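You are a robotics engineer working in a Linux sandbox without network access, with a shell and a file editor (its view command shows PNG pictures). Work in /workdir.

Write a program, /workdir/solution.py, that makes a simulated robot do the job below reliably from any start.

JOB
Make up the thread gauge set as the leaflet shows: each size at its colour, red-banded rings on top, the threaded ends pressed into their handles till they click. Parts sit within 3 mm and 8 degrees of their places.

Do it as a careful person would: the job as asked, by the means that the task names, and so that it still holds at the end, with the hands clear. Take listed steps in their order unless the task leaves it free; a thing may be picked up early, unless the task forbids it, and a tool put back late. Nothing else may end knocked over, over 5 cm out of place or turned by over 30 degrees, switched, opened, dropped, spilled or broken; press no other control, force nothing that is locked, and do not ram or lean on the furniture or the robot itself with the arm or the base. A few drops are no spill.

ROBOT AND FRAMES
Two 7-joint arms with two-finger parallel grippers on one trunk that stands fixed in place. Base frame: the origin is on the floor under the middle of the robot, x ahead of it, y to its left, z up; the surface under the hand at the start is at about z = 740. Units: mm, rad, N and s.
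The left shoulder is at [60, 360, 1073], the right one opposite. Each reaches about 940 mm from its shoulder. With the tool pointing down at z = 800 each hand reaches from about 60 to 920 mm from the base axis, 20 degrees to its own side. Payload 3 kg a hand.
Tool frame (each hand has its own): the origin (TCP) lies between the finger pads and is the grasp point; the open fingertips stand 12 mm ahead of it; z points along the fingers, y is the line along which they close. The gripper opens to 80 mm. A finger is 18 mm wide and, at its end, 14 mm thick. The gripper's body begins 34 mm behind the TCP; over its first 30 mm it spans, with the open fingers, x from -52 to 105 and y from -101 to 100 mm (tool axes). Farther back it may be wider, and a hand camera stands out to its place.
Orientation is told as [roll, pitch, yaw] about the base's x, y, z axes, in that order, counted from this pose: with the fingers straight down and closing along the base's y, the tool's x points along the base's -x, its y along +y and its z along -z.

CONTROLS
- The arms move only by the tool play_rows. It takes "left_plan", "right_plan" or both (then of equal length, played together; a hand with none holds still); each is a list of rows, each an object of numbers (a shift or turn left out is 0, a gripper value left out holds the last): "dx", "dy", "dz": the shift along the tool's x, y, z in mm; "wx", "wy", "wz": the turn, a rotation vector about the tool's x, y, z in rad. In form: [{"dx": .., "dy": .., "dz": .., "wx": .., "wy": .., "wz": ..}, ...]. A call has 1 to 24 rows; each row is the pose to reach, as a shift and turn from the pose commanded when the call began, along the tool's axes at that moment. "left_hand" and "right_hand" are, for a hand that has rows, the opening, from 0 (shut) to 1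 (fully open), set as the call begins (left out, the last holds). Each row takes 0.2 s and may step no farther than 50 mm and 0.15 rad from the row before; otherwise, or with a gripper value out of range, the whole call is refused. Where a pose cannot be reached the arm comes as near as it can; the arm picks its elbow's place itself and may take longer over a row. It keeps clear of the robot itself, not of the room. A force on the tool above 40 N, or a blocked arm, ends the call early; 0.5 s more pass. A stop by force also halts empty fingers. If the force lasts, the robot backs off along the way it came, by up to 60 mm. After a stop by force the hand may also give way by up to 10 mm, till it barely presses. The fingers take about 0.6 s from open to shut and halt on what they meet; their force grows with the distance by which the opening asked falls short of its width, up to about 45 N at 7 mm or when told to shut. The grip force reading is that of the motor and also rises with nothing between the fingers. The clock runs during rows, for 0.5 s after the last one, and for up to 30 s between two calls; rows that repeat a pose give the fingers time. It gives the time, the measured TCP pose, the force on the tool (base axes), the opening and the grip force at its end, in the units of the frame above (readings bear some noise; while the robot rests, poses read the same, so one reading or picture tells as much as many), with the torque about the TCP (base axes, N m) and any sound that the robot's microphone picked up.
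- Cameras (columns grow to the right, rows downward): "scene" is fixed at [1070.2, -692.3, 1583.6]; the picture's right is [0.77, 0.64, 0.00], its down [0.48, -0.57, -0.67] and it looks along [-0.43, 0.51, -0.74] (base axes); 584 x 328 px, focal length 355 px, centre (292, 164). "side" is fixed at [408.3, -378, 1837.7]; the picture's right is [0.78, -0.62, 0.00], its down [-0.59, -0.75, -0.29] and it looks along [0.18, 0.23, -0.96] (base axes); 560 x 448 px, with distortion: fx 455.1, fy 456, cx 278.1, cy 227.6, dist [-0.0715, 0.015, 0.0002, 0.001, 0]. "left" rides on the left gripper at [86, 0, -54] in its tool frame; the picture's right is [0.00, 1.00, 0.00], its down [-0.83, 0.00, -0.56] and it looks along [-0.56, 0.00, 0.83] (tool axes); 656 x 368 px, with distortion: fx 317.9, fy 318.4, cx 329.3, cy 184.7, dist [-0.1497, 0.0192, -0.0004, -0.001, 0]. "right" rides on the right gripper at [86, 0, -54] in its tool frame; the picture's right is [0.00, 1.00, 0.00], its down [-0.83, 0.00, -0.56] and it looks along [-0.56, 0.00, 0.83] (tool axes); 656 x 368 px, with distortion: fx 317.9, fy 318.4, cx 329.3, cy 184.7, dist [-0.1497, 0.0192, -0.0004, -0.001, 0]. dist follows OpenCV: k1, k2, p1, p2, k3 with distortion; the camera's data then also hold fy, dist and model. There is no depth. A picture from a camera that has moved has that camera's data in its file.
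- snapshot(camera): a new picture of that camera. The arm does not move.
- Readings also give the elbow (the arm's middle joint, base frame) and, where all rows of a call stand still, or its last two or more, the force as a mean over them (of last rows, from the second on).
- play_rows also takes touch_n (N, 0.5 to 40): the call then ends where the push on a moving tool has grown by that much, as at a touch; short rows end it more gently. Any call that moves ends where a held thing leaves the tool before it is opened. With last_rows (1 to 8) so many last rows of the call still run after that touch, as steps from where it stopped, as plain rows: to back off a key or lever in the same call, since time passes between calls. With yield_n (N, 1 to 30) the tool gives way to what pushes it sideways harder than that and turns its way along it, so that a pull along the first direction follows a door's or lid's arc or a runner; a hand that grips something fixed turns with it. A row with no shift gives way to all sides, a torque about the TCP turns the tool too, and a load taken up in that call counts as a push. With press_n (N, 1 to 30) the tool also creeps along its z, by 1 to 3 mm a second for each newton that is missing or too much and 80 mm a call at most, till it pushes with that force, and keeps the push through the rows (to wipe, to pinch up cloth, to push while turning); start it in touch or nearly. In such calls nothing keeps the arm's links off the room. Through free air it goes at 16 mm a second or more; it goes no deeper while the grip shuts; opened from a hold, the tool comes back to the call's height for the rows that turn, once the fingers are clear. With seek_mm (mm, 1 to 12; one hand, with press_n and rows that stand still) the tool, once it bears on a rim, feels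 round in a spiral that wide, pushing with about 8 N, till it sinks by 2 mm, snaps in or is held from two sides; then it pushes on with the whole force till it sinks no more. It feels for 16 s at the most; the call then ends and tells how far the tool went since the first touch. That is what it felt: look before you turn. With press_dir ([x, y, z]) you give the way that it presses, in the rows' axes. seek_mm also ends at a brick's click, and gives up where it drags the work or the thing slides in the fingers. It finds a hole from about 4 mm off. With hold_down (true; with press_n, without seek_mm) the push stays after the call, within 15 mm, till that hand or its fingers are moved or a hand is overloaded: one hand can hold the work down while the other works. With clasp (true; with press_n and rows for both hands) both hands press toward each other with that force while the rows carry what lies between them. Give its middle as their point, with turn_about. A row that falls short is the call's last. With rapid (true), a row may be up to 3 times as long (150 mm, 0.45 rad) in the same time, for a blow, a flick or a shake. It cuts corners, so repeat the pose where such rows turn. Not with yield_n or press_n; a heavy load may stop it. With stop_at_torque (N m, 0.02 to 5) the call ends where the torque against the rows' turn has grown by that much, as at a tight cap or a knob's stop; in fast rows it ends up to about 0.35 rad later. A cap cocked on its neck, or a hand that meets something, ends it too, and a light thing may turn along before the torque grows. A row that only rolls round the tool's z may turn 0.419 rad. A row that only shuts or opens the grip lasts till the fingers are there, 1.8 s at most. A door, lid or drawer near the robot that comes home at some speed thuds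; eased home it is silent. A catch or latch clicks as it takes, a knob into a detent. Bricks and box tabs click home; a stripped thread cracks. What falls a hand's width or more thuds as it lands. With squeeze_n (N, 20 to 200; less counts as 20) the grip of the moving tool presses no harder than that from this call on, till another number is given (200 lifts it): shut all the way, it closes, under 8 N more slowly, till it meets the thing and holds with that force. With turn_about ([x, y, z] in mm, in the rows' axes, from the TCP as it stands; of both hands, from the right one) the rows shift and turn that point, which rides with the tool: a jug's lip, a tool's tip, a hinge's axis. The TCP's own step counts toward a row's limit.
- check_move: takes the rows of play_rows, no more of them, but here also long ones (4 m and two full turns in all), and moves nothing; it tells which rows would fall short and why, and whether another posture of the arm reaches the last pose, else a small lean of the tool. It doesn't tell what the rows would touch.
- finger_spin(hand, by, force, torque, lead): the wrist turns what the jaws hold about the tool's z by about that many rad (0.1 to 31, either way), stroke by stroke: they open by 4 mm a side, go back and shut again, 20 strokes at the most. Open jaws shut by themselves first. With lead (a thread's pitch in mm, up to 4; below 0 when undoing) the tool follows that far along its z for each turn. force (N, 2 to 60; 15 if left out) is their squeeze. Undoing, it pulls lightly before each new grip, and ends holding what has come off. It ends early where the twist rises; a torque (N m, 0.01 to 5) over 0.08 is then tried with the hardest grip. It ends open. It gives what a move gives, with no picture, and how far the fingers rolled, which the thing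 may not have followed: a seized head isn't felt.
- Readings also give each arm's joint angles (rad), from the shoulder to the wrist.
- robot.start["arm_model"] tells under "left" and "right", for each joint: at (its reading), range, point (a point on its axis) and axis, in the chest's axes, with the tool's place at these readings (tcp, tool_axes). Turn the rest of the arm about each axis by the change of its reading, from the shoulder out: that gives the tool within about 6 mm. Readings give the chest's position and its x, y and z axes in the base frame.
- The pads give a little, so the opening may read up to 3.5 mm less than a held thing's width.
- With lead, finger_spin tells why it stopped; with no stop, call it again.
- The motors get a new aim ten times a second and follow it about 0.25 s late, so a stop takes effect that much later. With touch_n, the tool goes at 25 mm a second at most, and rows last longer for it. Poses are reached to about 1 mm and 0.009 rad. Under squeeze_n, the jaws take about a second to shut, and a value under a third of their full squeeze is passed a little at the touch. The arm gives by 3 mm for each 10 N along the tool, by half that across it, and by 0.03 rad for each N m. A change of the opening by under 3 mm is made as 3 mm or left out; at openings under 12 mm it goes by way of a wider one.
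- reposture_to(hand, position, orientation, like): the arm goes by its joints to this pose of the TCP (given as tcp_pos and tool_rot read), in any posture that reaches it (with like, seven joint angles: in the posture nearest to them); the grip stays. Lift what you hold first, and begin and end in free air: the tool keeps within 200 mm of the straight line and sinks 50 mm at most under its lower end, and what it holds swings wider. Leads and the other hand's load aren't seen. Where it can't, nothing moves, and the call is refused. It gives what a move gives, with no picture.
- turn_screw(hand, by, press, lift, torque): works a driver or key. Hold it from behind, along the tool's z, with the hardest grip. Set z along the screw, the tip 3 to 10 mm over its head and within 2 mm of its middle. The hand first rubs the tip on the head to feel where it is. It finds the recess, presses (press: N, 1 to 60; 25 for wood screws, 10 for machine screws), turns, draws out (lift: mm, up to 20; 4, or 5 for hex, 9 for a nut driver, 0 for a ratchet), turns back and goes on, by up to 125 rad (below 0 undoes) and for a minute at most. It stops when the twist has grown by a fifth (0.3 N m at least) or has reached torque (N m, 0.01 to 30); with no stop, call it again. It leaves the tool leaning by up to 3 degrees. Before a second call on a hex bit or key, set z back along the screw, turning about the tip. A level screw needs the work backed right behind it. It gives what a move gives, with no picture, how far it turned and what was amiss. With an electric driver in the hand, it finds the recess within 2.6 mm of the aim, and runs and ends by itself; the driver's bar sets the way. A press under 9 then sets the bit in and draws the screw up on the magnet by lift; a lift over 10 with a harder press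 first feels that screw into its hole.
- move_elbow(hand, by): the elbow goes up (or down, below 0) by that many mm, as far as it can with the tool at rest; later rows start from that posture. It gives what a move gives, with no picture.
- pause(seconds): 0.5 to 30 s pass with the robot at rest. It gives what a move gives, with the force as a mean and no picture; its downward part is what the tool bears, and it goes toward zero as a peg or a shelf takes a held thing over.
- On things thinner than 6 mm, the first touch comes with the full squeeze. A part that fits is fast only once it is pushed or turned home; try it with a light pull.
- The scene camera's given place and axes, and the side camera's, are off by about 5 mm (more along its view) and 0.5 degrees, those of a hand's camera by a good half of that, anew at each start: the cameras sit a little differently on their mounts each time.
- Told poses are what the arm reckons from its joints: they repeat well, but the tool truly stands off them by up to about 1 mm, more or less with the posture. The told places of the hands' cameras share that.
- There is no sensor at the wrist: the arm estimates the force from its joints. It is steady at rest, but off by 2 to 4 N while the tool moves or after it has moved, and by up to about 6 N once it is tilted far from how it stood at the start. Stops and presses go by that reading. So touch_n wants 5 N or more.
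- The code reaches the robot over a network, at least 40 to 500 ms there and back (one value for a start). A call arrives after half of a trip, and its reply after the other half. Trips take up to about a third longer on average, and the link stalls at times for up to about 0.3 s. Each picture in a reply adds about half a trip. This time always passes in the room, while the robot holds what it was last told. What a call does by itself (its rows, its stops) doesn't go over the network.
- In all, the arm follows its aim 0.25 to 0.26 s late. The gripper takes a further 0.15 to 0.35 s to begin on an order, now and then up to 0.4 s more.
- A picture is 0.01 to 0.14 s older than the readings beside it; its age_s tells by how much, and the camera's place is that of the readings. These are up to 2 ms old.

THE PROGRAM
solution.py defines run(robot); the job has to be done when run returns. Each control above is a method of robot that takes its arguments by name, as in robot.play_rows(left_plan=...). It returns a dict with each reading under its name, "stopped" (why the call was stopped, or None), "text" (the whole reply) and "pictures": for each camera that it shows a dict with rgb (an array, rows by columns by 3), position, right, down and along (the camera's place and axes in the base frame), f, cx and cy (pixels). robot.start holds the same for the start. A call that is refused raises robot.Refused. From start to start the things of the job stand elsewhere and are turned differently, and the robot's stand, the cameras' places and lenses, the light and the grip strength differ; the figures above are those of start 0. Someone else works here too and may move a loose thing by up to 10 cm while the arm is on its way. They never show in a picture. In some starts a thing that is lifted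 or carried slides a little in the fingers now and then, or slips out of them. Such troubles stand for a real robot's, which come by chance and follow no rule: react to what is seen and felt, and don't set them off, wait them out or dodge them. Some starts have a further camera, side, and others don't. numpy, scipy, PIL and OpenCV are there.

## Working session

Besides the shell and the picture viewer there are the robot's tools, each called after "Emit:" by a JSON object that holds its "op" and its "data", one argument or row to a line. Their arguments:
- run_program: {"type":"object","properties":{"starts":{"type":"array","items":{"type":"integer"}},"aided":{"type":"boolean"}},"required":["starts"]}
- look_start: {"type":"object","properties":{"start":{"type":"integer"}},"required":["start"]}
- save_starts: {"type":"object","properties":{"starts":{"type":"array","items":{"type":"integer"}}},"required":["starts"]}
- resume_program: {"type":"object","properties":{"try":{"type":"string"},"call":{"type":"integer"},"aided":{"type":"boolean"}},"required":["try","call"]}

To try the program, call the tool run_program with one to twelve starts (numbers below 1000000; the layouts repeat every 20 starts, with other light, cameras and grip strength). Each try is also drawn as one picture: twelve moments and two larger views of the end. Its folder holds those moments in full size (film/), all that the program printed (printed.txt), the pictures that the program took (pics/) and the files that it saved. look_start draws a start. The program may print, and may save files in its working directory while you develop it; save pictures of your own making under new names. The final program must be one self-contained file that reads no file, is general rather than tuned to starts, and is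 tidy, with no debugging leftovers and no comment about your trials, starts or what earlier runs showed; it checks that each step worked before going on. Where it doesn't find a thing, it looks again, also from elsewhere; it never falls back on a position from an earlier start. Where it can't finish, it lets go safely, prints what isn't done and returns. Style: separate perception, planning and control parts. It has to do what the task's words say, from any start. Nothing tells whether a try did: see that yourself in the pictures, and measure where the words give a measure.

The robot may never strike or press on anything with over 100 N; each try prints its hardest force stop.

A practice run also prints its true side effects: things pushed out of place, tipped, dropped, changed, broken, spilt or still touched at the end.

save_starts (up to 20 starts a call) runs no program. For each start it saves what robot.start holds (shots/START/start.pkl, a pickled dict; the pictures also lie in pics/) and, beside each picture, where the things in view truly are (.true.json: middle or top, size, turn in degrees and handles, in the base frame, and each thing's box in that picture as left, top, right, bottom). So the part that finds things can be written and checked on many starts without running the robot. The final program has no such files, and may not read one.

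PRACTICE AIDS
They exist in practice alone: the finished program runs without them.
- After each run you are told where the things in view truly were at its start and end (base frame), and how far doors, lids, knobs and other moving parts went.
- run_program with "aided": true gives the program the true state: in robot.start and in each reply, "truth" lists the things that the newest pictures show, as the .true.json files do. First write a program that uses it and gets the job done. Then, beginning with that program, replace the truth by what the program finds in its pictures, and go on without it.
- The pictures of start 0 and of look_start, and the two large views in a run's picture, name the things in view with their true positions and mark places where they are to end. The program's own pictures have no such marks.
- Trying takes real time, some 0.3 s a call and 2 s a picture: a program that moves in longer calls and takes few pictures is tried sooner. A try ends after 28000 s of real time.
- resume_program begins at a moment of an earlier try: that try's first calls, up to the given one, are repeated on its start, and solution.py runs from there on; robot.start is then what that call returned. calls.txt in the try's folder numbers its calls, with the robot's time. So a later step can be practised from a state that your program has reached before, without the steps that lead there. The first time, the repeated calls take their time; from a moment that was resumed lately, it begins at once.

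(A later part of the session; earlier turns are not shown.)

Emit:
{"op": "run_program", "data": {
  "starts": [54,55,56,57,58,59],
  "aided": false
}}

```text
start 54: the program ran to its end; ended at 770 s after 414 calls; force stops 0; side effects: none; picture: runs/025_start54/film.png
truly, at the start (base frame, mm): twelve millimetre go ring middle [348.0, 115.0, 747.0], turned 10.0 degrees; twelve millimetre no-go ring middle [551.0, 188.0, 757.0], turned 128.0 degrees; yellow plug gauge handle middle [605.0, 190.0, 791.0], turned -90.0 degrees; sixteen millimetre go ring middle [506.0, 111.0, 760.0], turned 49.0 degrees; sixteen millimetre no-go ring middle [432.0, 203.0, 758.0], turned -90.0 degrees; green plug gauge handle middle [635.0, 65.0, 789.0], turned -94.0 degrees; twenty millimetre go ring middle [367.0, -315.0, 757.0], turned -118.0 degrees; twenty millimetre no-go ring middle [492.0, -389.0, 758.0], turned 4.0 degrees; blue plug gauge handle middle [654.0, -337.0, 777.0], turned -15.0 degrees; twenty-four millimetre go ring middle [518.0, -285.0, 762.0], turned -90.0 degrees; twenty-four millimetre no-go ring middle [406.0, -434.0, 759.0], turned 71.0 degrees; purple plug gauge handle middle [605.0, -290.0, 791.0], turned -90.0 degrees; twelve millimetre go end middle [593.0, 284.0, 758.0], turned -180.0 degrees; sixteen millimetre go end middle [480.0, 223.0, 760.0], turned -161.0 degrees; twenty millimetre go end middle [520.0, -450.0, 762.0], turned 169.0 degrees; twenty-four millimetre go end middle [470.0, -450.0, 776.0], turned -90.0 degrees
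truly, at the end (base frame, mm): twelve millimetre go ring middle [492.0, 27.0, 785.0], turned 10.0 degrees; twelve millimetre no-go ring middle [492.0, 28.0, 797.0], turned 129.0 degrees; yellow plug gauge handle middle [552.0, 28.0, 800.0], turned -90.0 degrees; sixteen millimetre go ring middle [493.0, -36.0, 786.0], turned 59.0 degrees; sixteen millimetre no-go ring middle [493.0, -36.0, 800.0], turned -91.0 degrees; green plug gauge handle middle [552.0, -36.0, 800.0], turned -90.0 degrees; twenty millimetre go ring middle [493.0, -106.0, 787.0], turned -122.0 degrees; twenty millimetre no-go ring middle [493.0, -107.0, 802.0], turned 3.0 degrees; blue plug gauge handle middle [553.0, -107.0, 800.0], turned -30.0 degrees; twenty-four millimetre go ring middle [493.0, -185.0, 788.0], turned -90.0 degrees; twenty-four millimetre no-go ring middle [492.0, -184.0, 805.0], turned 71.0 degrees; purple plug gauge handle middle [553.0, -184.0, 800.0], turned -90.0 degrees; twelve millimetre go end middle [552.0, 28.0, 842.0], turned -108.0 degrees; sixteen millimetre go end middle [552.0, -36.0, 843.0], turned 42.0 degrees; twenty millimetre go end middle [553.0, -107.0, 844.0], turned -65.0 degrees; twenty-four millimetre go end middle [553.0, -184.0, 845.0], turned -90.0 degrees
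The set is made up.

start 55: the program ran to its end; ended at 883 s after 438 calls; force stops 0; side effects: none; picture: runs/025_start55/film.png
truly, at the start (base frame, mm): twelve millimetre go ring middle [417.0, 113.0, 754.0], turned 145.0 degrees; twelve millimetre no-go ring middle [587.0, 232.0, 757.0], turned -63.0 degrees; yellow plug gauge handle middle [655.0, 240.0, 791.0], turned -90.0 degrees; sixteen millimetre go ring middle [547.0, 158.0, 760.0], turned -141.0 degrees; sixteen millimetre no-go ring middle [380.0, 236.0, 746.0], turned 32.0 degrees; green plug gauge handle middle [624.0, 179.0, 789.0], turned 178.0 degrees; twenty millimetre go ring middle [395.0, -182.0, 749.0], turned 75.0 degrees; twenty millimetre no-go ring middle [568.0, -323.0, 758.0], turned -90.0 degrees; blue plug gauge handle middle [634.0, -349.0, 789.0], turned 105.0 degrees; twenty-four millimetre go ring middle [568.0, -235.0, 762.0], turned -90.0 degrees; twenty-four millimetre no-go ring middle [450.0, -322.0, 759.0], turned -22.0 degrees; purple plug gauge handle middle [655.0, -240.0, 791.0], turned -90.0 degrees; twelve millimetre go end middle [555.0, 359.0, 758.0], turned 160.0 degrees; sixteen millimetre go end middle [472.0, 341.0, 760.0], turned -141.0 degrees; twenty millimetre go end middle [565.0, -419.0, 762.0], turned 33.0 degrees; twenty-four millimetre go end middle [520.0, -400.0, 776.0], turned -90.0 degrees
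truly, at the end (base frame, mm): twelve millimetre go ring middle [542.0, 77.0, 785.0], turned 148.0 degrees; twelve millimetre no-go ring middle [542.0, 77.0, 797.0], turned -49.0 degrees; yellow plug gauge handle middle [602.0, 77.0, 800.0], turned -90.0 degrees; sixteen millimetre go ring middle [542.0, 15.0, 786.0], turned -140.0 degrees; sixteen millimetre no-go ring middle [542.0, 14.0, 800.0], turned 32.0 degrees; green plug gauge handle middle [602.0, 15.0, 800.0], turned -150.0 degrees; twenty millimetre go ring middle [541.0, -56.0, 787.0], turned 75.0 degrees; twenty millimetre no-go ring middle [541.0, -57.0, 802.0], turned -135.0 degrees; blue plug gauge handle middle [602.0, -57.0, 800.0], turned 150.0 degrees; twenty-four millimetre go ring middle [542.0, -135.0, 788.0], turned -90.0 degrees; twenty-four millimetre no-go ring middle [542.0, -134.0, 805.0], turned -22.0 degrees; purple plug gauge handle middle [601.0, -134.0, 800.0], turned -90.0 degrees; twelve millimetre go end middle [602.0, 77.0, 842.0], turned 64.0 degrees; sixteen millimetre go end middle [602.0, 15.0, 843.0], turned 28.0 degrees; twenty millimetre go end middle [602.0, -57.0, 844.0], turned -21.0 degrees; twenty-four millimetre go end middle [602.0, -134.0, 845.0], turned -91.0 degrees
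M20 no-go ring: it slipped out of the fingers.
M12 handle: it slipped out of the fingers.
The set is made up.

start 56: the program ran to its end; ended at 816 s after 416 calls; force stops 0; side effects: none; picture: runs/025_start56/film.png
truly, at the start (base frame, mm): twelve millimetre go ring middle [554.0, 62.0, 759.0], turned 46.0 degrees; twelve millimetre no-go ring middle [659.0, 137.0, 757.0], turned -68.0 degrees; yellow plug gauge handle middle [705.0, 140.0, 791.0], turned -90.0 degrees; sixteen millimetre go ring middle [618.0, 65.0, 760.0], turned -90.0 degrees; sixteen millimetre no-go ring middle [476.0, 132.0, 757.0], turned 3.0 degrees; green plug gauge handle middle [777.0, -6.0, 760.0], turned -100.0 degrees; twenty millimetre go ring middle [453.0, -343.0, 755.0], turned -122.0 degrees; twenty millimetre no-go ring middle [618.0, -423.0, 758.0], turned -90.0 degrees; blue plug gauge handle middle [696.0, -454.0, 789.0], turned -143.0 degrees; twenty-four millimetre go ring middle [618.0, -335.0, 762.0], turned -90.0 degrees; twenty-four millimetre no-go ring middle [532.0, -423.0, 759.0], turned -90.0 degrees; purple plug gauge handle middle [705.0, -340.0, 791.0], turned -90.0 degrees; twelve millimetre go end middle [674.0, 254.0, 758.0], turned 178.0 degrees; sixteen millimetre go end middle [546.0, 222.0, 760.0], turned -15.0 degrees; twenty millimetre go end middle [609.0, -489.0, 762.0], turned -92.0 degrees; twenty-four millimetre go end middle [527.0, -642.0, 752.0], turned -78.0 degrees
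truly, at the end (base frame, mm): twelve millimetre go ring middle [592.0, -22.0, 785.0], turned 44.0 degrees; twelve millimetre no-go ring middle [592.0, -21.0, 797.0], turned -68.0 degrees; yellow plug gauge handle middle [652.0, -22.0, 800.0], turned -90.0 degrees; sixteen millimetre go ring middle [592.0, -85.0, 786.0], turned -90.0 degrees; sixteen millimetre no-go ring middle [593.0, -85.0, 800.0], turned 2.0 degrees; green plug gauge handle middle [652.0, -84.0, 800.0], turned 150.0 degrees; twenty millimetre go ring middle [592.0, -156.0, 787.0], turned -124.0 degrees; twenty millimetre no-go ring middle [592.0, -155.0, 802.0], turned -90.0 degrees; blue plug gauge handle middle [653.0, -156.0, 800.0], turned -151.0 degrees; twenty-four millimetre go ring middle [592.0, -233.0, 788.0], turned -90.0 degrees; twenty-four millimetre no-go ring middle [592.0, -233.0, 805.0], turned -90.0 degrees; purple plug gauge handle middle [653.0, -234.0, 800.0], turned -91.0 degrees; twelve millimetre go end middle [652.0, -22.0, 842.0], turned 49.0 degrees; sixteen millimetre go end middle [652.0, -84.0, 843.0], turned -176.0 degrees; twenty millimetre go end middle [653.0, -156.0, 844.0], turned -155.0 degrees; twenty-four millimetre go end middle [653.0, -234.0, 845.0], turned 150.0 degrees
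M24 end: it slipped out of the fingers.
The set is made up.

start 57: the program ran to its end; ended at 716 s after 404 calls; force stops 0; side effects: none; picture: runs/025_start57/film.png
truly, at the start (base frame, mm): twelve millimetre go ring middle [386.0, 11.0, 759.0], turned 52.0 degrees; twelve millimetre no-go ring middle [518.0, 153.0, 757.0], turned -90.0 degrees; yellow plug gauge handle middle [605.0, 140.0, 791.0], turned -90.0 degrees; sixteen millimetre go ring middle [518.0, 65.0, 760.0], turned -90.0 degrees; sixteen millimetre no-go ring middle [333.0, 153.0, 746.0], turned -69.0 degrees; green plug gauge handle middle [635.0, 73.0, 789.0], turned 95.0 degrees; twenty millimetre go ring middle [428.0, -389.0, 761.0], turned 74.0 degrees; twenty millimetre no-go ring middle [518.0, -423.0, 758.0], turned -90.0 degrees; blue plug gauge handle middle [570.0, -444.0, 789.0], turned 175.0 degrees; twenty-four millimetre go ring middle [518.0, -335.0, 762.0], turned -90.0 degrees; twenty-four millimetre no-go ring middle [341.0, -408.0, 747.0], turned 4.0 degrees; purple plug gauge handle middle [605.0, -340.0, 791.0], turned -90.0 degrees; twelve millimetre go end middle [499.0, 258.0, 758.0], turned -18.0 degrees; sixteen millimetre go end middle [392.0, 235.0, 760.0], turned -94.0 degrees; twenty millimetre go end middle [467.0, -607.0, 750.0], turned -100.0 degrees; twenty-four millimetre go end middle [403.0, -535.0, 764.0], turned 6.0 degrees
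truly, at the end (base frame, mm): twelve millimetre go ring middle [492.0, -23.0, 785.0], turned 51.0 degrees; twelve millimetre no-go ring middle [492.0, -22.0, 797.0], turned -90.0 degrees; yellow plug gauge handle middle [552.0, -22.0, 800.0], turned -90.0 degrees; sixteen millimetre go ring middle [492.0, -85.0, 786.0], turned -90.0 degrees; sixteen millimetre no-go ring middle [493.0, -86.0, 800.0], turned -69.0 degrees; green plug gauge handle middle [552.0, -86.0, 800.0], turned 90.0 degrees; twenty millimetre go ring middle [492.0, -156.0, 787.0], turned 73.0 degrees; twenty millimetre no-go ring middle [492.0, -156.0, 802.0], turned -17.0 degrees; blue plug gauge handle middle [553.0, -156.0, 800.0], turned 150.0 degrees; twenty-four millimetre go ring middle [492.0, -234.0, 788.0], turned -90.0 degrees; twenty-four millimetre no-go ring middle [492.0, -234.0, 805.0], turned 4.0 degrees; purple plug gauge handle middle [553.0, -235.0, 800.0], turned -90.0 degrees; twelve millimetre go end middle [552.0, -22.0, 842.0], turned 57.0 degrees; sixteen millimetre go end middle [552.0, -86.0, 843.0], turned -176.0 degrees; twenty millimetre go end middle [553.0, -156.0, 844.0], turned -121.0 degrees; twenty-four millimetre go end middle [553.0, -235.0, 845.0], turned -4.0 degrees
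The set is made up.

start 58: the program ran to its end; ended at 844 s after 431 calls; force stops 0; side effects: none; picture: runs/025_start58/film.png
truly, at the start (base frame, mm): twelve millimetre go ring middle [432.0, 63.0, 759.0], turned -9.0 degrees; twelve millimetre no-go ring middle [543.0, 156.0, 757.0], turned -7.0 degrees; yellow plug gauge handle middle [655.0, 140.0, 791.0], turned -90.0 degrees; sixteen millimetre go ring middle [561.0, 88.0, 760.0], turned 131.0 degrees; sixteen millimetre no-go ring middle [385.0, 146.0, 746.0], turned 100.0 degrees; green plug gauge handle middle [620.0, 66.0, 789.0], turned -161.0 degrees; twenty millimetre go ring middle [447.0, -354.0, 761.0], turned -133.0 degrees; twenty millimetre no-go ring middle [591.0, -453.0, 758.0], turned -32.0 degrees; blue plug gauge handle middle [757.0, -420.0, 752.0], turned 124.0 degrees; twenty-four millimetre go ring middle [568.0, -335.0, 762.0], turned -90.0 degrees; twenty-four millimetre no-go ring middle [410.0, -462.0, 754.0], turned 72.0 degrees; purple plug gauge handle middle [729.0, -330.0, 754.0], turned 94.0 degrees; twelve millimetre go end middle [563.0, 239.0, 758.0], turned -65.0 degrees; sixteen millimetre go end middle [484.0, 242.0, 760.0], turned -92.0 degrees; twenty millimetre go end middle [568.0, -526.0, 762.0], turned -95.0 degrees; twenty-four millimetre go end middle [520.0, -500.0, 776.0], turned -90.0 degrees
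truly, at the end (base frame, mm): twelve millimetre go ring middle [542.0, -23.0, 785.0], turned -8.0 degrees; twelve millimetre no-go ring middle [542.0, -23.0, 797.0], turned -5.0 degrees; yellow plug gauge handle middle [603.0, -22.0, 800.0], turned -90.0 degrees; sixteen millimetre go ring middle [543.0, -86.0, 786.0], turned 115.0 degrees; sixteen millimetre no-go ring middle [543.0, -86.0, 800.0], turned 101.0 degrees; green plug gauge handle middle [603.0, -86.0, 800.0], turned -149.0 degrees; twenty millimetre go ring middle [542.0, -157.0, 787.0], turned -134.0 degrees; twenty millimetre no-go ring middle [542.0, -156.0, 802.0], turned -32.0 degrees; blue plug gauge handle middle [603.0, -156.0, 800.0], turned -31.0 degrees; twenty-four millimetre go ring middle [543.0, -234.0, 788.0], turned -90.0 degrees; twenty-four millimetre no-go ring middle [542.0, -235.0, 805.0], turned 73.0 degrees; purple plug gauge handle middle [603.0, -235.0, 800.0], turned -150.0 degrees; twelve millimetre go end middle [603.0, -22.0, 842.0], turned 57.0 degrees; sixteen millimetre go end middle [603.0, -86.0, 843.0], turned 34.0 degrees; twenty millimetre go end middle [603.0, -156.0, 844.0], turned -44.0 degrees; twenty-four millimetre go end middle [603.0, -235.0, 845.0], turned -90.0 degrees
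M20 no-go ring: the fingers shut on 0 mm instead of 52 mm.
The set is made up.

start 59: the program ran to its end; ended at 817 s after 429 calls; force stops 0; side effects: none; picture: runs/025_start59/film.png
truly, at the start (base frame, mm): twelve millimetre go ring middle [409.0, 140.0, 747.0], turned -120.0 degrees; twelve millimetre no-go ring middle [608.0, 239.0, 757.0], turned -93.0 degrees; yellow plug gauge handle middle [655.0, 240.0, 791.0], turned -90.0 degrees; sixteen millimetre go ring middle [568.0, 165.0, 760.0], turned -90.0 degrees; sixteen millimetre no-go ring middle [456.0, 238.0, 758.0], turned 125.0 degrees; green plug gauge handle middle [728.0, 99.0, 750.0], turned 85.0 degrees; twenty millimetre go ring middle [410.0, -148.0, 756.0], turned -158.0 degrees; twenty millimetre no-go ring middle [568.0, -323.0, 758.0], turned -90.0 degrees; blue plug gauge handle middle [655.0, -310.0, 791.0], turned -90.0 degrees; twenty-four millimetre go ring middle [568.0, -235.0, 762.0], turned -90.0 degrees; twenty-four millimetre no-go ring middle [392.0, -297.0, 747.0], turned 34.0 degrees; purple plug gauge handle middle [655.0, -240.0, 791.0], turned -90.0 degrees; twelve millimetre go end middle [605.0, 330.0, 773.0], turned -90.0 degrees; sixteen millimetre go end middle [537.0, 381.0, 748.0], turned 65.0 degrees; twenty millimetre go end middle [605.0, -400.0, 775.0], turned -90.0 degrees; twenty-four millimetre go end middle [451.0, -343.0, 764.0], turned -167.0 degrees
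truly, at the end (base frame, mm): twelve millimetre go ring middle [543.0, 78.0, 785.0], turned -131.0 degrees; twelve millimetre no-go ring middle [542.0, 78.0, 797.0], turned -79.0 degrees; yellow plug gauge handle middle [603.0, 79.0, 800.0], turned -90.0 degrees; sixteen millimetre go ring middle [543.0, 16.0, 786.0], turned -89.0 degrees; sixteen millimetre no-go ring middle [543.0, 15.0, 800.0], turned 126.0 degrees; green plug gauge handle middle [603.0, 15.0, 800.0], turned 31.0 degrees; twenty millimetre go ring middle [543.0, -55.0, 787.0], turned -158.0 degrees; twenty millimetre no-go ring middle [543.0, -56.0, 802.0], turned -75.0 degrees; blue plug gauge handle middle [603.0, -56.0, 800.0], turned -150.0 degrees; twenty-four millimetre go ring middle [543.0, -133.0, 788.0], turned -90.0 degrees; twenty-four millimetre no-go ring middle [543.0, -133.0, 805.0], turned 34.0 degrees; purple plug gauge handle middle [603.0, -134.0, 800.0], turned -90.0 degrees; twelve millimetre go end middle [603.0, 79.0, 842.0], turned -93.0 degrees; sixteen millimetre go end middle [603.0, 15.0, 843.0], turned 125.0 degrees; twenty millimetre go end middle [603.0, -56.0, 844.0], turned -91.0 degrees; twenty-four millimetre go end middle [603.0, -134.0, 845.0], turned -117.0 degrees
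The set is made up.
```

View /workdir/runs/025_start55/film.png

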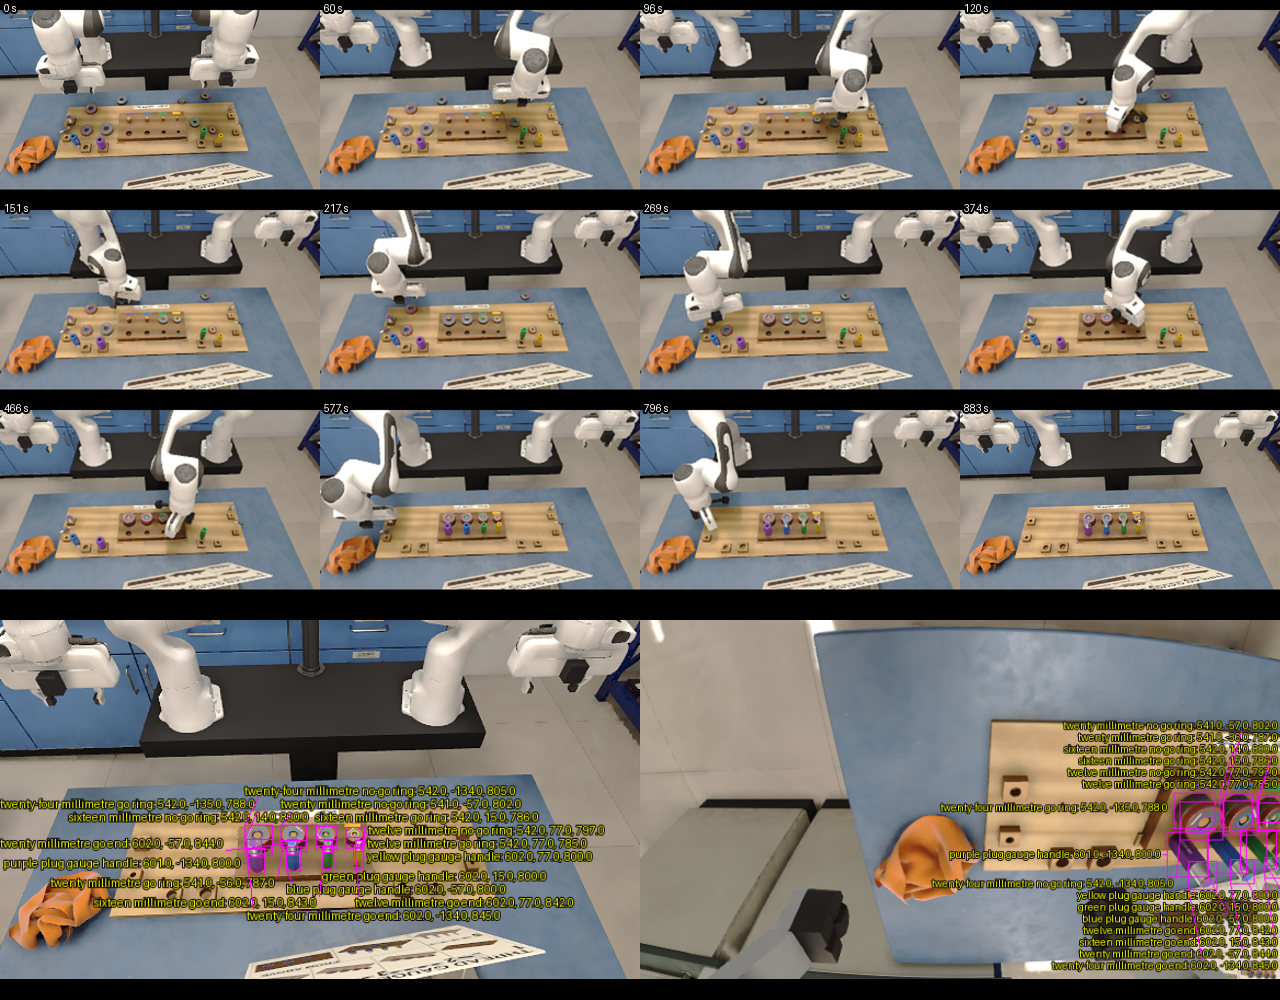

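```bash
cd /workdir; ls runs/025_start55; grep -c . runs/025_start55/calls.txt; head -20 runs/025_start55/calls.txt; grep -i -c snap runs/025_start5*/calls.txt
```

```text
calls.txt
film
film.png
pics
printed.txt
solution.py
438
1 2.9 s play_rows
2 3.2 s snapshot
3 3.6 s snapshot
4 8.0 s play_rows
5 8.3 s snapshot
6 8.8 s snapshot
7 11.6 s play_rows
8 11.9 s snapshot
9 12.4 s snapshot
10 15.0 s play_rows
11 15.3 s snapshot
12 15.8 s snapshot
13 18.2 s play_rows
14 18.5 s snapshot
15 19.0 s snapshot
16 22.6 s play_rows
17 23.0 s snapshot
18 23.4 s snapshot
19 25.8 s play_rows
20 26.2 s snapshot
runs/025_start54/calls.txt:100
runs/025_start55/calls.txt:105
runs/025_start56/calls.txt:96
runs/025_start57/calls.txt:92
runs/025_start58/calls.txt:100
runs/025_start59/calls.txt:102
```

Emit:
{"op": "run_program", "data": {
  "starts": [60,62,64,66,67,69],
  "aided": false
}}

```text
start 60: the program ran to its end; ended at 749 s after 423 calls; force stops 0; side effects: none; picture: runs/026_start60/film.png
truly, at the start (base frame, mm): twelve millimetre go ring middle [630.0, 66.0, 759.0], turned -172.0 degrees; twelve millimetre no-go ring middle [668.0, 153.0, 757.0], turned -90.0 degrees; yellow plug gauge handle middle [755.0, 140.0, 791.0], turned -90.0 degrees; sixteen millimetre go ring middle [712.0, 65.0, 760.0], turned 114.0 degrees; sixteen millimetre no-go ring middle [550.0, 128.0, 758.0], turned -26.0 degrees; green plug gauge handle middle [801.0, 82.0, 777.0], turned -85.0 degrees; twenty millimetre go ring middle [517.0, -297.0, 757.0], turned 119.0 degrees; twenty millimetre no-go ring middle [668.0, -423.0, 758.0], turned -90.0 degrees; blue plug gauge handle middle [805.0, -389.0, 777.0], turned -75.0 degrees; twenty-four millimetre go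 ring middle [668.0, -335.0, 762.0], turned -90.0 degrees; twenty-four millimetre no-go ring middle [541.0, -411.0, 759.0], turned 81.0 degrees; purple plug gauge handle middle [802.0, -291.0, 777.0], turned 6.0 degrees; twelve millimetre go end middle [705.0, 197.0, 758.0], turned -154.0 degrees; sixteen millimetre go end middle [583.0, 317.0, 748.0], turned 82.0 degrees; twenty millimetre go end middle [650.0, -616.0, 750.0], turned -95.0 degrees; twenty-four millimetre go end middle [568.0, -483.0, 764.0], turned -160.0 degrees
truly, at the end (base frame, mm): twelve millimetre go ring middle [642.0, -22.0, 785.0], turned -171.0 degrees; twelve millimetre no-go ring middle [643.0, -22.0, 797.0], turned -90.0 degrees; yellow plug gauge handle middle [702.0, -22.0, 800.0], turned -90.0 degrees; sixteen millimetre go ring middle [642.0, -85.0, 786.0], turned 129.0 degrees; sixteen millimetre no-go ring middle [642.0, -85.0, 800.0], turned -26.0 degrees; green plug gauge handle middle [702.0, -85.0, 800.0], turned -90.0 degrees; twenty millimetre go ring middle [642.0, -156.0, 787.0], turned 117.0 degrees; twenty millimetre no-go ring middle [642.0, -156.0, 802.0], turned -90.0 degrees; blue plug gauge handle middle [702.0, -156.0, 800.0], turned -89.0 degrees; twenty-four millimetre go ring middle [642.0, -234.0, 788.0], turned -90.0 degrees; twenty-four millimetre no-go ring middle [642.0, -234.0, 805.0], turned 80.0 degrees; purple plug gauge handle middle [702.0, -234.0, 800.0], turned 30.0 degrees; twelve millimetre go end middle [702.0, -22.0, 842.0], turned 64.0 degrees; sixteen millimetre go end middle [702.0, -85.0, 843.0], turned 72.0 degrees; twenty millimetre go end middle [702.0, -156.0, 844.0], turned -102.0 degrees; twenty-four millimetre go end middle [702.0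, -234.0, 845.0], turned -43.0 degrees
M16 end: it slipped out of the fingers.
The set is made up.

start 62: the program ran to its end; ended at 849 s after 454 calls; force stops 0; side effects: none; picture: runs/026_start62/film.png
truly, at the start (base frame, mm): twelve millimetre go ring middle [450.0, 139.0, 747.0], turned 25.0 degrees; twelve millimetre no-go ring middle [618.0, 203.0, 757.0], turned -90.0 degrees; yellow plug gauge handle middle [705.0, 190.0, 791.0], turned -90.0 degrees; sixteen millimetre go ring middle [618.0, 115.0, 760.0], turned -90.0 degrees; sixteen millimetre no-go ring middle [532.0, 203.0, 758.0], turned -90.0 degrees; green plug gauge handle middle [733.0, 91.0, 789.0], turned -128.0 degrees; twenty millimetre go ring middle [461.0, -331.0, 756.0], turned 177.0 degrees; twenty millimetre no-go ring middle [618.0, -373.0, 758.0], turned -90.0 degrees; blue plug gauge handle middle [754.0, -391.0, 777.0], turned -72.0 degrees; twenty-four millimetre go ring middle [618.0, -285.0, 762.0], turned -90.0 degrees; twenty-four millimetre no-go ring middle [532.0, -373.0, 759.0], turned -90.0 degrees; purple plug gauge handle middle [707.0, -231.0, 789.0], turned 170.0 degrees; twelve millimetre go end middle [670.0, 235.0, 758.0], turned -81.0 degrees; sixteen millimetre go end middle [515.0, 278.0, 760.0], turned -151.0 degrees; twenty millimetre go end middle [624.0, -464.0, 762.0], turned 176.0 degrees; twenty-four millimetre go end middle [596.0, -472.0, 764.0], turned 144.0 degrees
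truly, at the end (base frame, mm): twelve millimetre go ring middle [593.0, 28.0, 785.0], turned 23.0 degrees; twelve millimetre no-go ring middle [592.0, 28.0, 797.0], turned -90.0 degrees; yellow plug gauge handle middle [652.0, 28.0, 800.0], turned -150.0 degrees; sixteen millimetre go ring middle [592.0, -35.0, 786.0], turned -90.0 degrees; sixteen millimetre no-go ring middle [593.0, -35.0, 800.0], turned -89.0 degrees; green plug gauge handle middle [652.0, -34.0, 800.0], turned -150.0 degrees; twenty millimetre go ring middle [593.0, -106.0, 787.0], turned 175.0 degrees; twenty millimetre no-go ring middle [592.0, -106.0, 802.0], turned -90.0 degrees; blue plug gauge handle middle [653.0, -105.0, 800.0], turned -81.0 degrees; twenty-four millimetre go ring middle [592.0, -184.0, 788.0], turned -105.0 degrees; twenty-four millimetre no-go ring middle [593.0, -184.0, 805.0], turned -90.0 degrees; purple plug gauge handle middle [653.0, -184.0, 800.0], turned 150.0 degrees; twelve millimetre go end middle [652.0, 28.0, 842.0], turned 39.0 degrees; sixteen millimetre go end middle [652.0, -34.0, 843.0], turned 73.0 degrees; twenty millimetre go end middle [653.0, -105.0, 844.0], turned 116.0 degrees; twenty-four millimetre go end middle [653.0, -184.0, 845.0], turned -18.0 degrees
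M20 end: it didn't go in.
The set is made up.

start 64: the program ran to its end; ended at 2089 s after 1199 calls; force stops 0; side effects: none; picture: runs/026_start64/film.png
truly, at the start (base frame, mm): twelve millimetre go ring middle [414.0, 111.0, 759.0], turned 11.0 degrees; twelve millimetre no-go ring middle [487.0, 204.0, 757.0], turned -134.0 degrees; yellow plug gauge handle middle [605.0, 190.0, 791.0], turned -90.0 degrees; sixteen millimetre go ring middle [518.0, 115.0, 760.0], turned -90.0 degrees; sixteen millimetre no-go ring middle [326.0, 147.0, 746.0], turned 177.0 degrees; green plug gauge handle middle [635.0, 130.0, 789.0], turned -119.0 degrees; twenty millimetre go ring middle [402.0, -232.0, 761.0], turned 171.0 degrees; twenty millimetre no-go ring middle [518.0, -373.0, 758.0], turned -90.0 degrees; blue plug gauge handle middle [693.0, -296.0, 752.0], turned 86.0 degrees; twenty-four millimetre go ring middle [518.0, -285.0, 762.0], turned -90.0 degrees; twenty-four millimetre no-go ring middle [371.0, -378.0, 756.0], turned 154.0 degrees; purple plug gauge handle middle [695.0, -259.0, 754.0], turned 169.0 degrees; twelve millimetre go end middle [561.0, 314.0, 758.0], turned 28.0 degrees; sixteen millimetre go end middle [388.0, 226.0, 760.0], turned -88.0 degrees; twenty millimetre go end middle [582.0, -409.0, 762.0], turned 125.0 degrees; twenty-four millimetre go end middle [428.0, -473.0, 764.0], turned -43.0 degrees
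truly, at the end (base frame, mm): twelve millimetre go ring middle [492.0, 28.0, 785.0], turned 11.0 degrees; twelve millimetre no-go ring middle [492.0, 28.0, 797.0], turned -135.0 degrees; yellow plug gauge handle middle [553.0, 28.0, 800.0], turned -90.0 degrees; sixteen millimetre go ring middle [492.0, -35.0, 786.0], turned -89.0 degrees; sixteen millimetre no-go ring middle [493.0, -36.0, 800.0], turned 177.0 degrees; green plug gauge handle middle [552.0, -36.0, 800.0], turned -150.0 degrees; twenty millimetre go ring middle [492.0, -106.0, 787.0], turned 170.0 degrees; twenty millimetre no-go ring middle [492.0, -106.0, 802.0], turned -90.0 degrees; blue plug gauge handle middle [553.0, -106.0, 800.0], turned -151.0 degrees; twenty-four millimetre go ring middle [493.0, -184.0, 788.0], turned -91.0 degrees; twenty-four millimetre no-go ring middle [492.0, -184.0, 805.0], turned -161.0 degrees; purple plug gauge handle middle [553.0, -184.0, 800.0], turned -30.0 degrees; twelve millimetre go end middle [553.0, 28.0, 842.0], turned 79.0 degrees; sixteen millimetre go end middle [552.0, -36.0, 843.0], turned -176.0 degrees; twenty millimetre go end middle [992.0, -488.0, 750.0], turned 175.0 degrees; twenty-four millimetre go end middle [553.0, -184.0, 845.0], turned 97.0 degrees
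M24 handle: it slipped out of the fingers.
M24 end: it slipped out of the fingers.
M20 end: it wasn't found.
M20 end: it wasn't found.
M20 end: it wasn't found.
M20 end: it wasn't found.
M20 end: it wasn't found.
M20 end: it wasn't found.
M20 end: it wasn't found.
M20 end: it wasn't found.
M20 end: it wasn't found.
M20 end: it wasn't found.
Not done: M20 end.

start 66: the program ran to its end; ended at 809 s after 426 calls; force stops 0; side effects: none; picture: runs/026_start66/film.png
truly, at the start (base frame, mm): twelve millimetre go ring middle [399.0, 25.0, 759.0], turned 25.0 degrees; twelve millimetre no-go ring middle [518.0, 153.0, 757.0], turned -90.0 degrees; yellow plug gauge handle middle [605.0, 140.0, 791.0], turned -90.0 degrees; sixteen millimetre go ring middle [550.0, 92.0, 760.0], turned -107.0 degrees; sixteen millimetre no-go ring middle [432.0, 153.0, 758.0], turned -90.0 degrees; green plug gauge handle middle [653.0, 80.0, 777.0], turned 134.0 degrees; twenty millimetre go ring middle [432.0, -335.0, 761.0], turned -90.0 degrees; twenty millimetre no-go ring middle [558.0, -416.0, 758.0], turned -141.0 degrees; blue plug gauge handle middle [666.0, -405.0, 777.0], turned 79.0 degrees; twenty-four millimetre go ring middle [518.0, -335.0, 762.0], turned -90.0 degrees; twenty-four millimetre no-go ring middle [383.0, -457.0, 759.0], turned 72.0 degrees; purple plug gauge handle middle [605.0, -340.0, 791.0], turned -90.0 degrees; twelve millimetre go end middle [531.0, 205.0, 758.0], turned 172.0 degrees; sixteen millimetre go end middle [490.0, 253.0, 760.0], turned 176.0 degrees; twenty millimetre go end middle [511.0, -512.0, 762.0], turned 35.0 degrees; twenty-four millimetre go end middle [470.0, -500.0, 776.0], turned -90.0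 degrees
truly, at the end (base frame, mm): twelve millimetre go ring middle [493.0, -22.0, 785.0], turned 24.0 degrees; twelve millimetre no-go ring middle [493.0, -22.0, 797.0], turned -91.0 degrees; yellow plug gauge handle middle [552.0, -23.0, 800.0], turned -90.0 degrees; sixteen millimetre go ring middle [492.0, -86.0, 786.0], turned -107.0 degrees; sixteen millimetre no-go ring middle [492.0, -86.0, 800.0], turned -90.0 degrees; green plug gauge handle middle [552.0, -86.0, 800.0], turned 150.0 degrees; twenty millimetre go ring middle [492.0, -156.0, 787.0], turned -88.0 degrees; twenty millimetre no-go ring middle [492.0, -156.0, 802.0], turned -126.0 degrees; blue plug gauge handle middle [553.0, -157.0, 800.0], turned 92.0 degrees; twenty-four millimetre go ring middle [492.0, -235.0, 788.0], turned -90.0 degrees; twenty-four millimetre no-go ring middle [492.0, -234.0, 805.0], turned 71.0 degrees; purple plug gauge handle middle [552.0, -235.0, 800.0], turned -90.0 degrees; twelve millimetre go end middle [552.0, -23.0, 842.0], turned 33.0 degrees; sixteen millimetre go end middle [552.0, -86.0, 843.0], turned -11.0 degrees; twenty millimetre go end middle [553.0, -157.0, 844.0], turned 178.0 degrees; twenty-four millimetre go end middle [552.0, -235.0, 845.0], turned -90.0 degrees
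The set is made up.

start 67: the program ran to its end; ended at 3619 s after 3057 calls; force stops 0; side effects: none; picture: runs/026_start67/film.png
truly, at the start (base frame, mm): twelve millimetre go ring middle [282.0, 180.0, 747.0], turned -52.0 degrees; twelve millimetre no-go ring middle [490.0, 257.0, 757.0], turned -4.0 degrees; yellow plug gauge handle middle [555.0, 240.0, 791.0], turned -90.0 degrees; sixteen millimetre go ring middle [468.0, 165.0, 760.0], turned -90.0 degrees; sixteen millimetre no-go ring middle [402.0, 239.0, 758.0], turned -17.0 degrees; green plug gauge handle middle [561.0, 110.0, 789.0], turned -21.0 degrees; twenty millimetre go ring middle [305.0, -167.0, 755.0], turned 165.0 degrees; twenty millimetre no-go ring middle [468.0, -323.0, 758.0], turned -90.0 degrees; blue plug gauge handle middle [535.0, -354.0, 789.0], turned -95.0 degrees; twenty-four millimetre go ring middle [468.0, -235.0, 762.0], turned -90.0 degrees; twenty-four millimetre no-go ring middle [326.0, -314.0, 758.0], turned 28.0 degrees; purple plug gauge handle middle [534.0, -275.0, 790.0], turned 59.0 degrees; twelve millimetre go end middle [465.0, 323.0, 758.0], turned -168.0 degrees; sixteen millimetre go end middle [405.0, 303.0, 760.0], turned -129.0 degrees; twenty millimetre go end middle [476.0, -415.0, 762.0], turned 11.0 degrees; twenty-four millimetre go end middle [372.0, -424.0, 764.0], turned 26.0 degrees
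truly, at the end (base frame, mm): twelve millimetre go ring middle [442.0, 78.0, 785.0], turned -53.0 degrees; twelve millimetre no-go ring middle [442.0, 77.0, 797.0], turned -4.0 degrees; yellow plug gauge handle middle [502.0, 78.0, 800.0], turned -90.0 degrees; sixteen millimetre go ring middle [441.0, 15.0, 786.0], turned -105.0 degrees; sixteen millimetre no-go ring middle [442.0, 14.0, 800.0], turned -17.0 degrees; green plug gauge handle middle [502.0, 15.0, 800.0], turned -30.0 degrees; twenty millimetre go ring middle [443.0, -56.0, 787.0], turned 150.0 degrees; twenty millimetre no-go ring middle [443.0, -56.0, 802.0], turned -75.0 degrees; blue plug gauge handle middle [535.0, -354.0, 789.0], turned -95.0 degrees; twenty-four millimetre go ring middle [442.0, -134.0, 788.0], turned -91.0 degrees; twenty-four millimetre no-go ring middle [425.0, -289.0, 759.0], turned 39.0 degrees; purple plug gauge handle middle [502.0, -135.0, 800.0], turned 90.0 degrees; twelve millimetre go end middle [502.0, 78.0, 842.0], turned 34.0 degrees; sixteen millimetre go end middle [502.0, 15.0, 843.0], turned 84.0 degrees; twenty millimetre go end middle [479.0, -411.0, 762.0], turned 11.0 degrees; twenty-four millimetre go end middle [372.0, -424.0, 764.0], turned 26.0 degrees
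M24 no-go ring: the arm didn't get above it.
M24 no-go ring: it didn't go in.
M24 no-go ring: it didn't go in.
M24 no-go ring: the arm didn't get above it.
M24 no-go ring: it didn't go in.
M24 no-go ring: it didn't go in.
M24 no-go ring: it didn't go in.
M24 no-go ring: it didn't go in.
M24 no-go ring: the arm didn't get above it.
M24 no-go ring: the arm didn't get above it.
M20 handle: the arm didn't get above it.
M20 handle: the arm didn't get above it.
M24 handle: the arm didn't get above it.
M24 handle: the arm didn't get above it.
M20 handle: the arm didn't get above it.
M20 handle: the arm didn't get above it.
M24 handle: the arm didn't get above it.
M24 handle: the arm didn't get above it.
M20 handle: the arm didn't get above it.
M20 handle: the arm didn't get above it.
M24 handle: the arm didn't get above it.
M20 handle: the arm didn't get above it.
M20 handle: the arm didn't get above it.
M20 handle: the arm didn't get above it.
M20 handle: the arm didn't get above it.
M24 end: the fingers shut on 43 mm instead of 47 mm.
M24 end: the arm didn't get above it.
M24 end: the arm didn't get above it.
M24 end: the arm didn't get above it.
M24 end: the arm didn't get above it.
M24 end: the arm didn't get above it.
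M24 end: the arm didn't get above it.
M24 end: the arm didn't get above it.
M24 end: the arm didn't get above it.
M24 end: the arm didn't get above it.
Not done: M24 no-go ring, M20 handle, M20 end, M24 end.

start 69: the program ran to its end; ended at 810 s after 408 calls; force stops 1, the hardest at 40 N; side effects: none; picture: runs/026_start69/film.png
truly, at the start (base frame, mm): twelve millimetre go ring middle [351.0, 10.0, 759.0], turned -88.0 degrees; twelve millimetre no-go ring middle [442.0, 187.0, 757.0], turned 82.0 degrees; yellow plug gauge handle middle [555.0, 190.0, 791.0], turned -90.0 degrees; sixteen millimetre go ring middle [468.0, 115.0, 760.0], turned -90.0 degrees; sixteen millimetre no-go ring middle [368.0, 140.0, 758.0], turned -18.0 degrees; green plug gauge handle middle [599.0, 94.0, 777.0], turned 26.0 degrees; twenty millimetre go ring middle [339.0, -305.0, 761.0], turned 114.0 degrees; twenty millimetre no-go ring middle [492.0, -360.0, 758.0], turned -1.0 degrees; blue plug gauge handle middle [629.0, -367.0, 777.0], turned -27.0 degrees; twenty-four millimetre go ring middle [468.0, -285.0, 762.0], turned -90.0 degrees; twenty-four millimetre no-go ring middle [365.0, -393.0, 759.0], turned -102.0 degrees; purple plug gauge handle middle [602.0, -310.0, 777.0], turned -70.0 degrees; twelve millimetre go end middle [460.0, 257.0, 758.0], turned -136.0 degrees; sixteen millimetre go end middle [345.0, 296.0, 760.0], turned 165.0 degrees; twenty millimetre go end middle [462.0, -455.0, 762.0], turned 127.0 degrees; twenty-four millimetre go end middle [367.0, -463.0, 764.0], turned 173.0 degrees
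truly, at the end (base frame, mm): twelve millimetre go ring middle [443.0, 27.0, 785.0], turned -87.0 degrees; twelve millimetre no-go ring middle [443.0, 28.0, 797.0], turned 82.0 degrees; yellow plug gauge handle middle [503.0, 28.0, 800.0], turned -90.0 degrees; sixteen millimetre go ring middle [442.0, -36.0, 786.0], turned -89.0 degrees; sixteen millimetre no-go ring middle [443.0, -35.0, 800.0], turned -17.0 degrees; green plug gauge handle middle [503.0, -36.0, 800.0], turned 30.0 degrees; twenty millimetre go ring middle [443.0, -107.0, 787.0], turned 113.0 degrees; twenty millimetre no-go ring middle [442.0, -107.0, 802.0], turned -2.0 degrees; blue plug gauge handle middle [503.0, -106.0, 800.0], turned -29.0 degrees; twenty-four millimetre go ring middle [443.0, -184.0, 788.0], turned -91.0 degrees; twenty-four millimetre no-go ring middle [442.0, -184.0, 805.0], turned -103.0 degrees; purple plug gauge handle middle [502.0, -184.0, 800.0], turned -90.0 degrees; twelve millimetre go end middle [503.0, 28.0, 842.0], turned 38.0 degrees; sixteen millimetre go end middle [503.0, -36.0, 843.0], turned 61.0 degrees; twenty millimetre go end middle [503.0, -106.0, 844.0], turned 30.0 degrees; twenty-four millimetre go end middle [502.0, -184.0, 845.0], turned -42.0 degrees
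The set is made up.
```

```bash
cd /workdir; cat src/60_arm.py src/40_chain.py
```

```text
# ======================================================================================
# Control: the arms
# ======================================================================================

class Arm:
    """One arm's readings, and what is known of its camera."""

    def __init__(self, start, side):
        self.side = side
        self.chain = Chain(start, side)
        self.read(start)
        self.mount, self.balance = None, None

    def read(self, reply):
        rot = Rotation.from_euler("xyz", reply[self.side + "_tool_rot"]).as_matrix() @ TOOL_DOWN
        self.pose = Pose(np.array(reply[self.side + "_tcp_pos"], float), rot)
        self.joints = np.array(reply[self.side + "_joint angles"], float)
        self.force = np.array(reply[self.side + "_force"], float)
        self.gap = reply[self.side + "_finger_gap"]

    def is_at(self, goal, distance=4.0, angle=0.04):
        off = offset(self.pose, goal)
        return np.linalg.norm(off[:3]) < distance and np.linalg.norm(off[3:]) < angle

    def route(self, goals, step=45.0, rest=0):
        """Poses, one to a row, through the goals; the wrist turns the way its last joint allows."""
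        poses, last = [], self.pose
        lean, yaw = lean_and_yaw(last.rot)
        now = self.chain.bearing(last.pos) + self.chain.sign * self.joints[6]
        yaw = now + wrap(yaw - now)
        for goal in goals:
            to_lean, to_yaw = lean_and_yaw(goal.rot)
            near = yaw + wrap(to_yaw - yaw)
            to_yaw = near if abs(near - yaw) < 0.25 else self.chain.unwound(goal.pos, to_yaw)
            angle = np.linalg.norm(to_lean - lean + (to_yaw - yaw) * UP) + 0.3 * min(np.linalg.norm(to_lean - lean), abs(to_yaw - yaw))
            count = int(max(np.ceil(np.linalg.norm(goal.pos - last.pos) / step), np.ceil(angle / 0.135), 1))
            if np.linalg.norm(goal.pos - last.pos) > 1:
                poses += poses[-1:] * rest
            for t in np.arange(1, count + 1) / count:
                poses.append(Pose(last.pos + t * (goal.pos - last.pos),
                                  oriented(lean + t * (to_lean - lean), yaw + t * (to_yaw - yaw))))
            last, lean, yaw = goal, to_lean, to_yaw
        return poses

    def rows(self, poses):
        back = self.pose.inverse()
        steps = [np.r_[step.pos, rotvec_of(step.rot)] for step in (back * pose for pose in poses)]
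        return [dict(zip(("dx", "dy", "dz", "wx", "wy", "wz"), map(float, step))) for step in steps]


class Rig:
    """Plays routes on the robot and takes its pictures."""

    ROWS_PER_CALL = 22

    def __init__(self, robot):
        self.robot = robot
        self.arms = [Arm(robot.start, side) for side in ("left", "right")]
        self.stopped, self.clicked, self.slipped = None, False, False

    def other(self, arm):
        return self.arms[arm.side == "left"]

    def command(self, control, **arguments):
        """Calls one of the robot's controls and notes the readings, and whether it heard a click or lost its load."""
        try:
            reply = control(**arguments)
        except self.robot.Refused:
            self.stopped = "refused"
            return
        for arm in self.arms:
            arm.read(reply)
        self.stopped = reply["stopped"]
        self.clicked |= any(sound in str(reply.get("heard")) for sound in ("snap", "click"))
        self.slipped |= "left the tool" in str(self.stopped)

    def play(self, routes, gap=None, **options):
        """Plays one route for each arm in routes. True if they all arrived, with no stop."""
        count = max(map(len, routes.values()))
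        routes = {arm: poses + poses[-1:] * (count - len(poses)) for arm, poses in routes.items()}
        if gap is not None:
            options.update({arm.side + "_hand": float(np.clip(gap / 80, 0, 1)) for arm in routes})
        for first in range(0, count, self.ROWS_PER_CALL):
            pieces = {arm: poses[first:first + self.ROWS_PER_CALL] for arm, poses in routes.items()}
            self.command(self.robot.play_rows, **{arm.side + "_plan": arm.rows(poses) for arm, poses in pieces.items()}, **options)
            if self.stopped or not all(arm.is_at(poses[-1], 2.5, 0.014) for arm, poses in pieces.items()):
                played_out = not self.stopped and first + self.ROWS_PER_CALL >= count
                return played_out and all(arm.is_at(poses[-1]) for arm, poses in routes.items())
        return True

    def move(self, arm, *goals, gap=None, step=45.0, **options):
        return self.play({arm: arm.route(goals, step, rest=2)}, gap, **options)

    def grip(self, arm, gap):
        self.play({arm: [arm.pose] * 3}, gap)

    def press(self, arm, force, rows=5, **options):
        """Pushes straight down."""
        self.play({arm: [arm.pose] * rows}, press_n=force, press_dir=[float(x) for x in -arm.pose.rot[2]], **options)

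    def reaches(self, arm, goals):
        """Whether the robot itself expects to get through these goals."""
        poses = arm.route(goals, step=150)
        picks = np.unique(np.linspace(0, len(poses) - 1, 24).round().astype(int))
        try:
            reply = self.robot.check_move(**{arm.side + "_plan": arm.rows([poses[i] for i in picks])})
        except self.robot.Refused:
            return True
        return "fall short" not in reply["text"]

    def raise_elbow(self, arm):
        """Brings an elbow that has swung aside back over the hand."""
        if abs(arm.joints[2]) > 0.8:
            self.command(self.robot.move_elbow, hand=arm.side, by=200)

    def look(self, arm):
        picture = self.robot.snapshot(camera=arm.side)["pictures"][arm.side]
        arm.mount = arm.mount or arm.pose.inverse() * told_camera(picture)
        view = View(picture, arm)
        if arm.balance is None:
            grey = view.finger_colour()
            arm.balance = (grey[1] / grey).astype(np.float32)
        return view
# ======================================================================================
# Planning: reach
# ======================================================================================

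class Chain:
    """One arm's kinematics, for judging many tool poses at once."""

    REST = np.array([0.0, 0.1, 0.0, 2.1, 0.0, 0.95, 0.0])
    MARGIN = np.array([0.15, 0.15, 0.15, 0.1, 0.2, 0.15, 0.15])
    LEAST_BEND = 0.62

    def __init__(self, start, side):
        model = start["arm_model"][side]
        chest = Pose(np.array(start["chest position"]), np.array(start["chest axes"]).T)
        self.sign = 1.0 if side == "left" else -1.0
        self.at = np.array(model["at"])
        self.points = chest.world(model["point"])
        self.axes = unit(np.array(model["axis"]) @ chest.rot.T)
        self.tcp = chest.world(model["tcp"])
        self.tool = chest.rot @ np.array(model["tool_axes"]).T
        self.shoulder = self.points[0]
        limits = np.array(model["range"])
        self.low, self.high = limits[:, 0] + self.MARGIN, limits[:, 1] - self.MARGIN
        self.low[3] = self.LEAST_BEND

    def forward(self, joints):
        """Tool positions and orientations, and each joint's point and axis."""
        rot = np.broadcast_to(np.eye(3), (len(joints), 3, 3))
        shift = np.zeros((len(joints), 3))
        points, axes = [], []
        for j, (point, axis) in enumerate(zip(self.points, self.axes)):
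            points.append(rot @ point + shift)
            axes.append(rot @ axis)
            rot = rot @ turn((joints[:, j] - self.at[j])[:, None] * axis)
            shift = points[-1] - rot @ point
        return rot @ self.tcp + shift, rot @ self.tool, np.stack(points, 1), np.stack(axes, 1)

    def forearm(self, joints):
        """Points from the wrist to the elbow."""
        points = self.forward(joints)[2]
        return np.linspace(points[:, 5], points[:, 3], 6, axis=1)

    def bearing(self, pos):
        away = pos - self.shoulder
        return np.arctan2(away[..., 1], away[..., 0])

    def unwound(self, pos, yaw):
        """The yaw, plus or minus whole turns, that lies within the last joint's range."""
        middle = self.bearing(pos) + self.sign * (self.low[6] + self.high[6]) / 2
        return middle + wrap(yaw - middle)

    def solve(self, pos, rot):
        """Elbow-up postures for tool poses, and the strain of each (inf if out of reach)."""
        lean, yaw = lean_and_yaw(rot)
        yaw = self.unwound(pos, yaw)
        joints = np.tile(self.REST, (len(pos), 1))
        joints[:, 0] = -self.sign * self.bearing(pos)
        joints[:, 6] = self.sign * (yaw - self.bearing(pos))
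        for share in np.minimum(np.arange(1, 19) / 7, 1):
            here, there, points, axes = self.forward(joints)
            miss = np.c_[(pos - here) / 300, rotvec_of(oriented(lean * share, yaw) @ there.transpose(0, 2, 1))]
            jacobian = np.concatenate([np.cross(axes, here[:, None] - points) / 300, axes], 2)
            inverse = jacobian @ np.linalg.inv(jacobian.transpose(0, 2, 1) @ jacobian + 5e-4 * np.eye(6))
            comfort = np.clip(joints, self.low + 0.2, self.high - 0.2) - joints
            comfort[:, 2] -= 0.1 * joints[:, 2]
            step = comfort + apply(inverse, miss - np.einsum("nj,nji->ni", comfort, jacobian))
            step /= np.maximum(np.abs(step).max(1, keepdims=True) / 0.4, 1)
            joints = np.clip(joints + step, self.low, self.high)
        reached = np.linalg.norm(miss, axis=1) < 0.004
        room = np.minimum(joints - self.low, self.high - joints)
        strain = 4 * (np.maximum(0.35 - room, 0) ** 2).sum(1) + 0.3 * joints[:, 2] ** 2 + 0.08 * joints[:, 4] ** 2
        return joints, np.where(reached, strain, np.inf)
```

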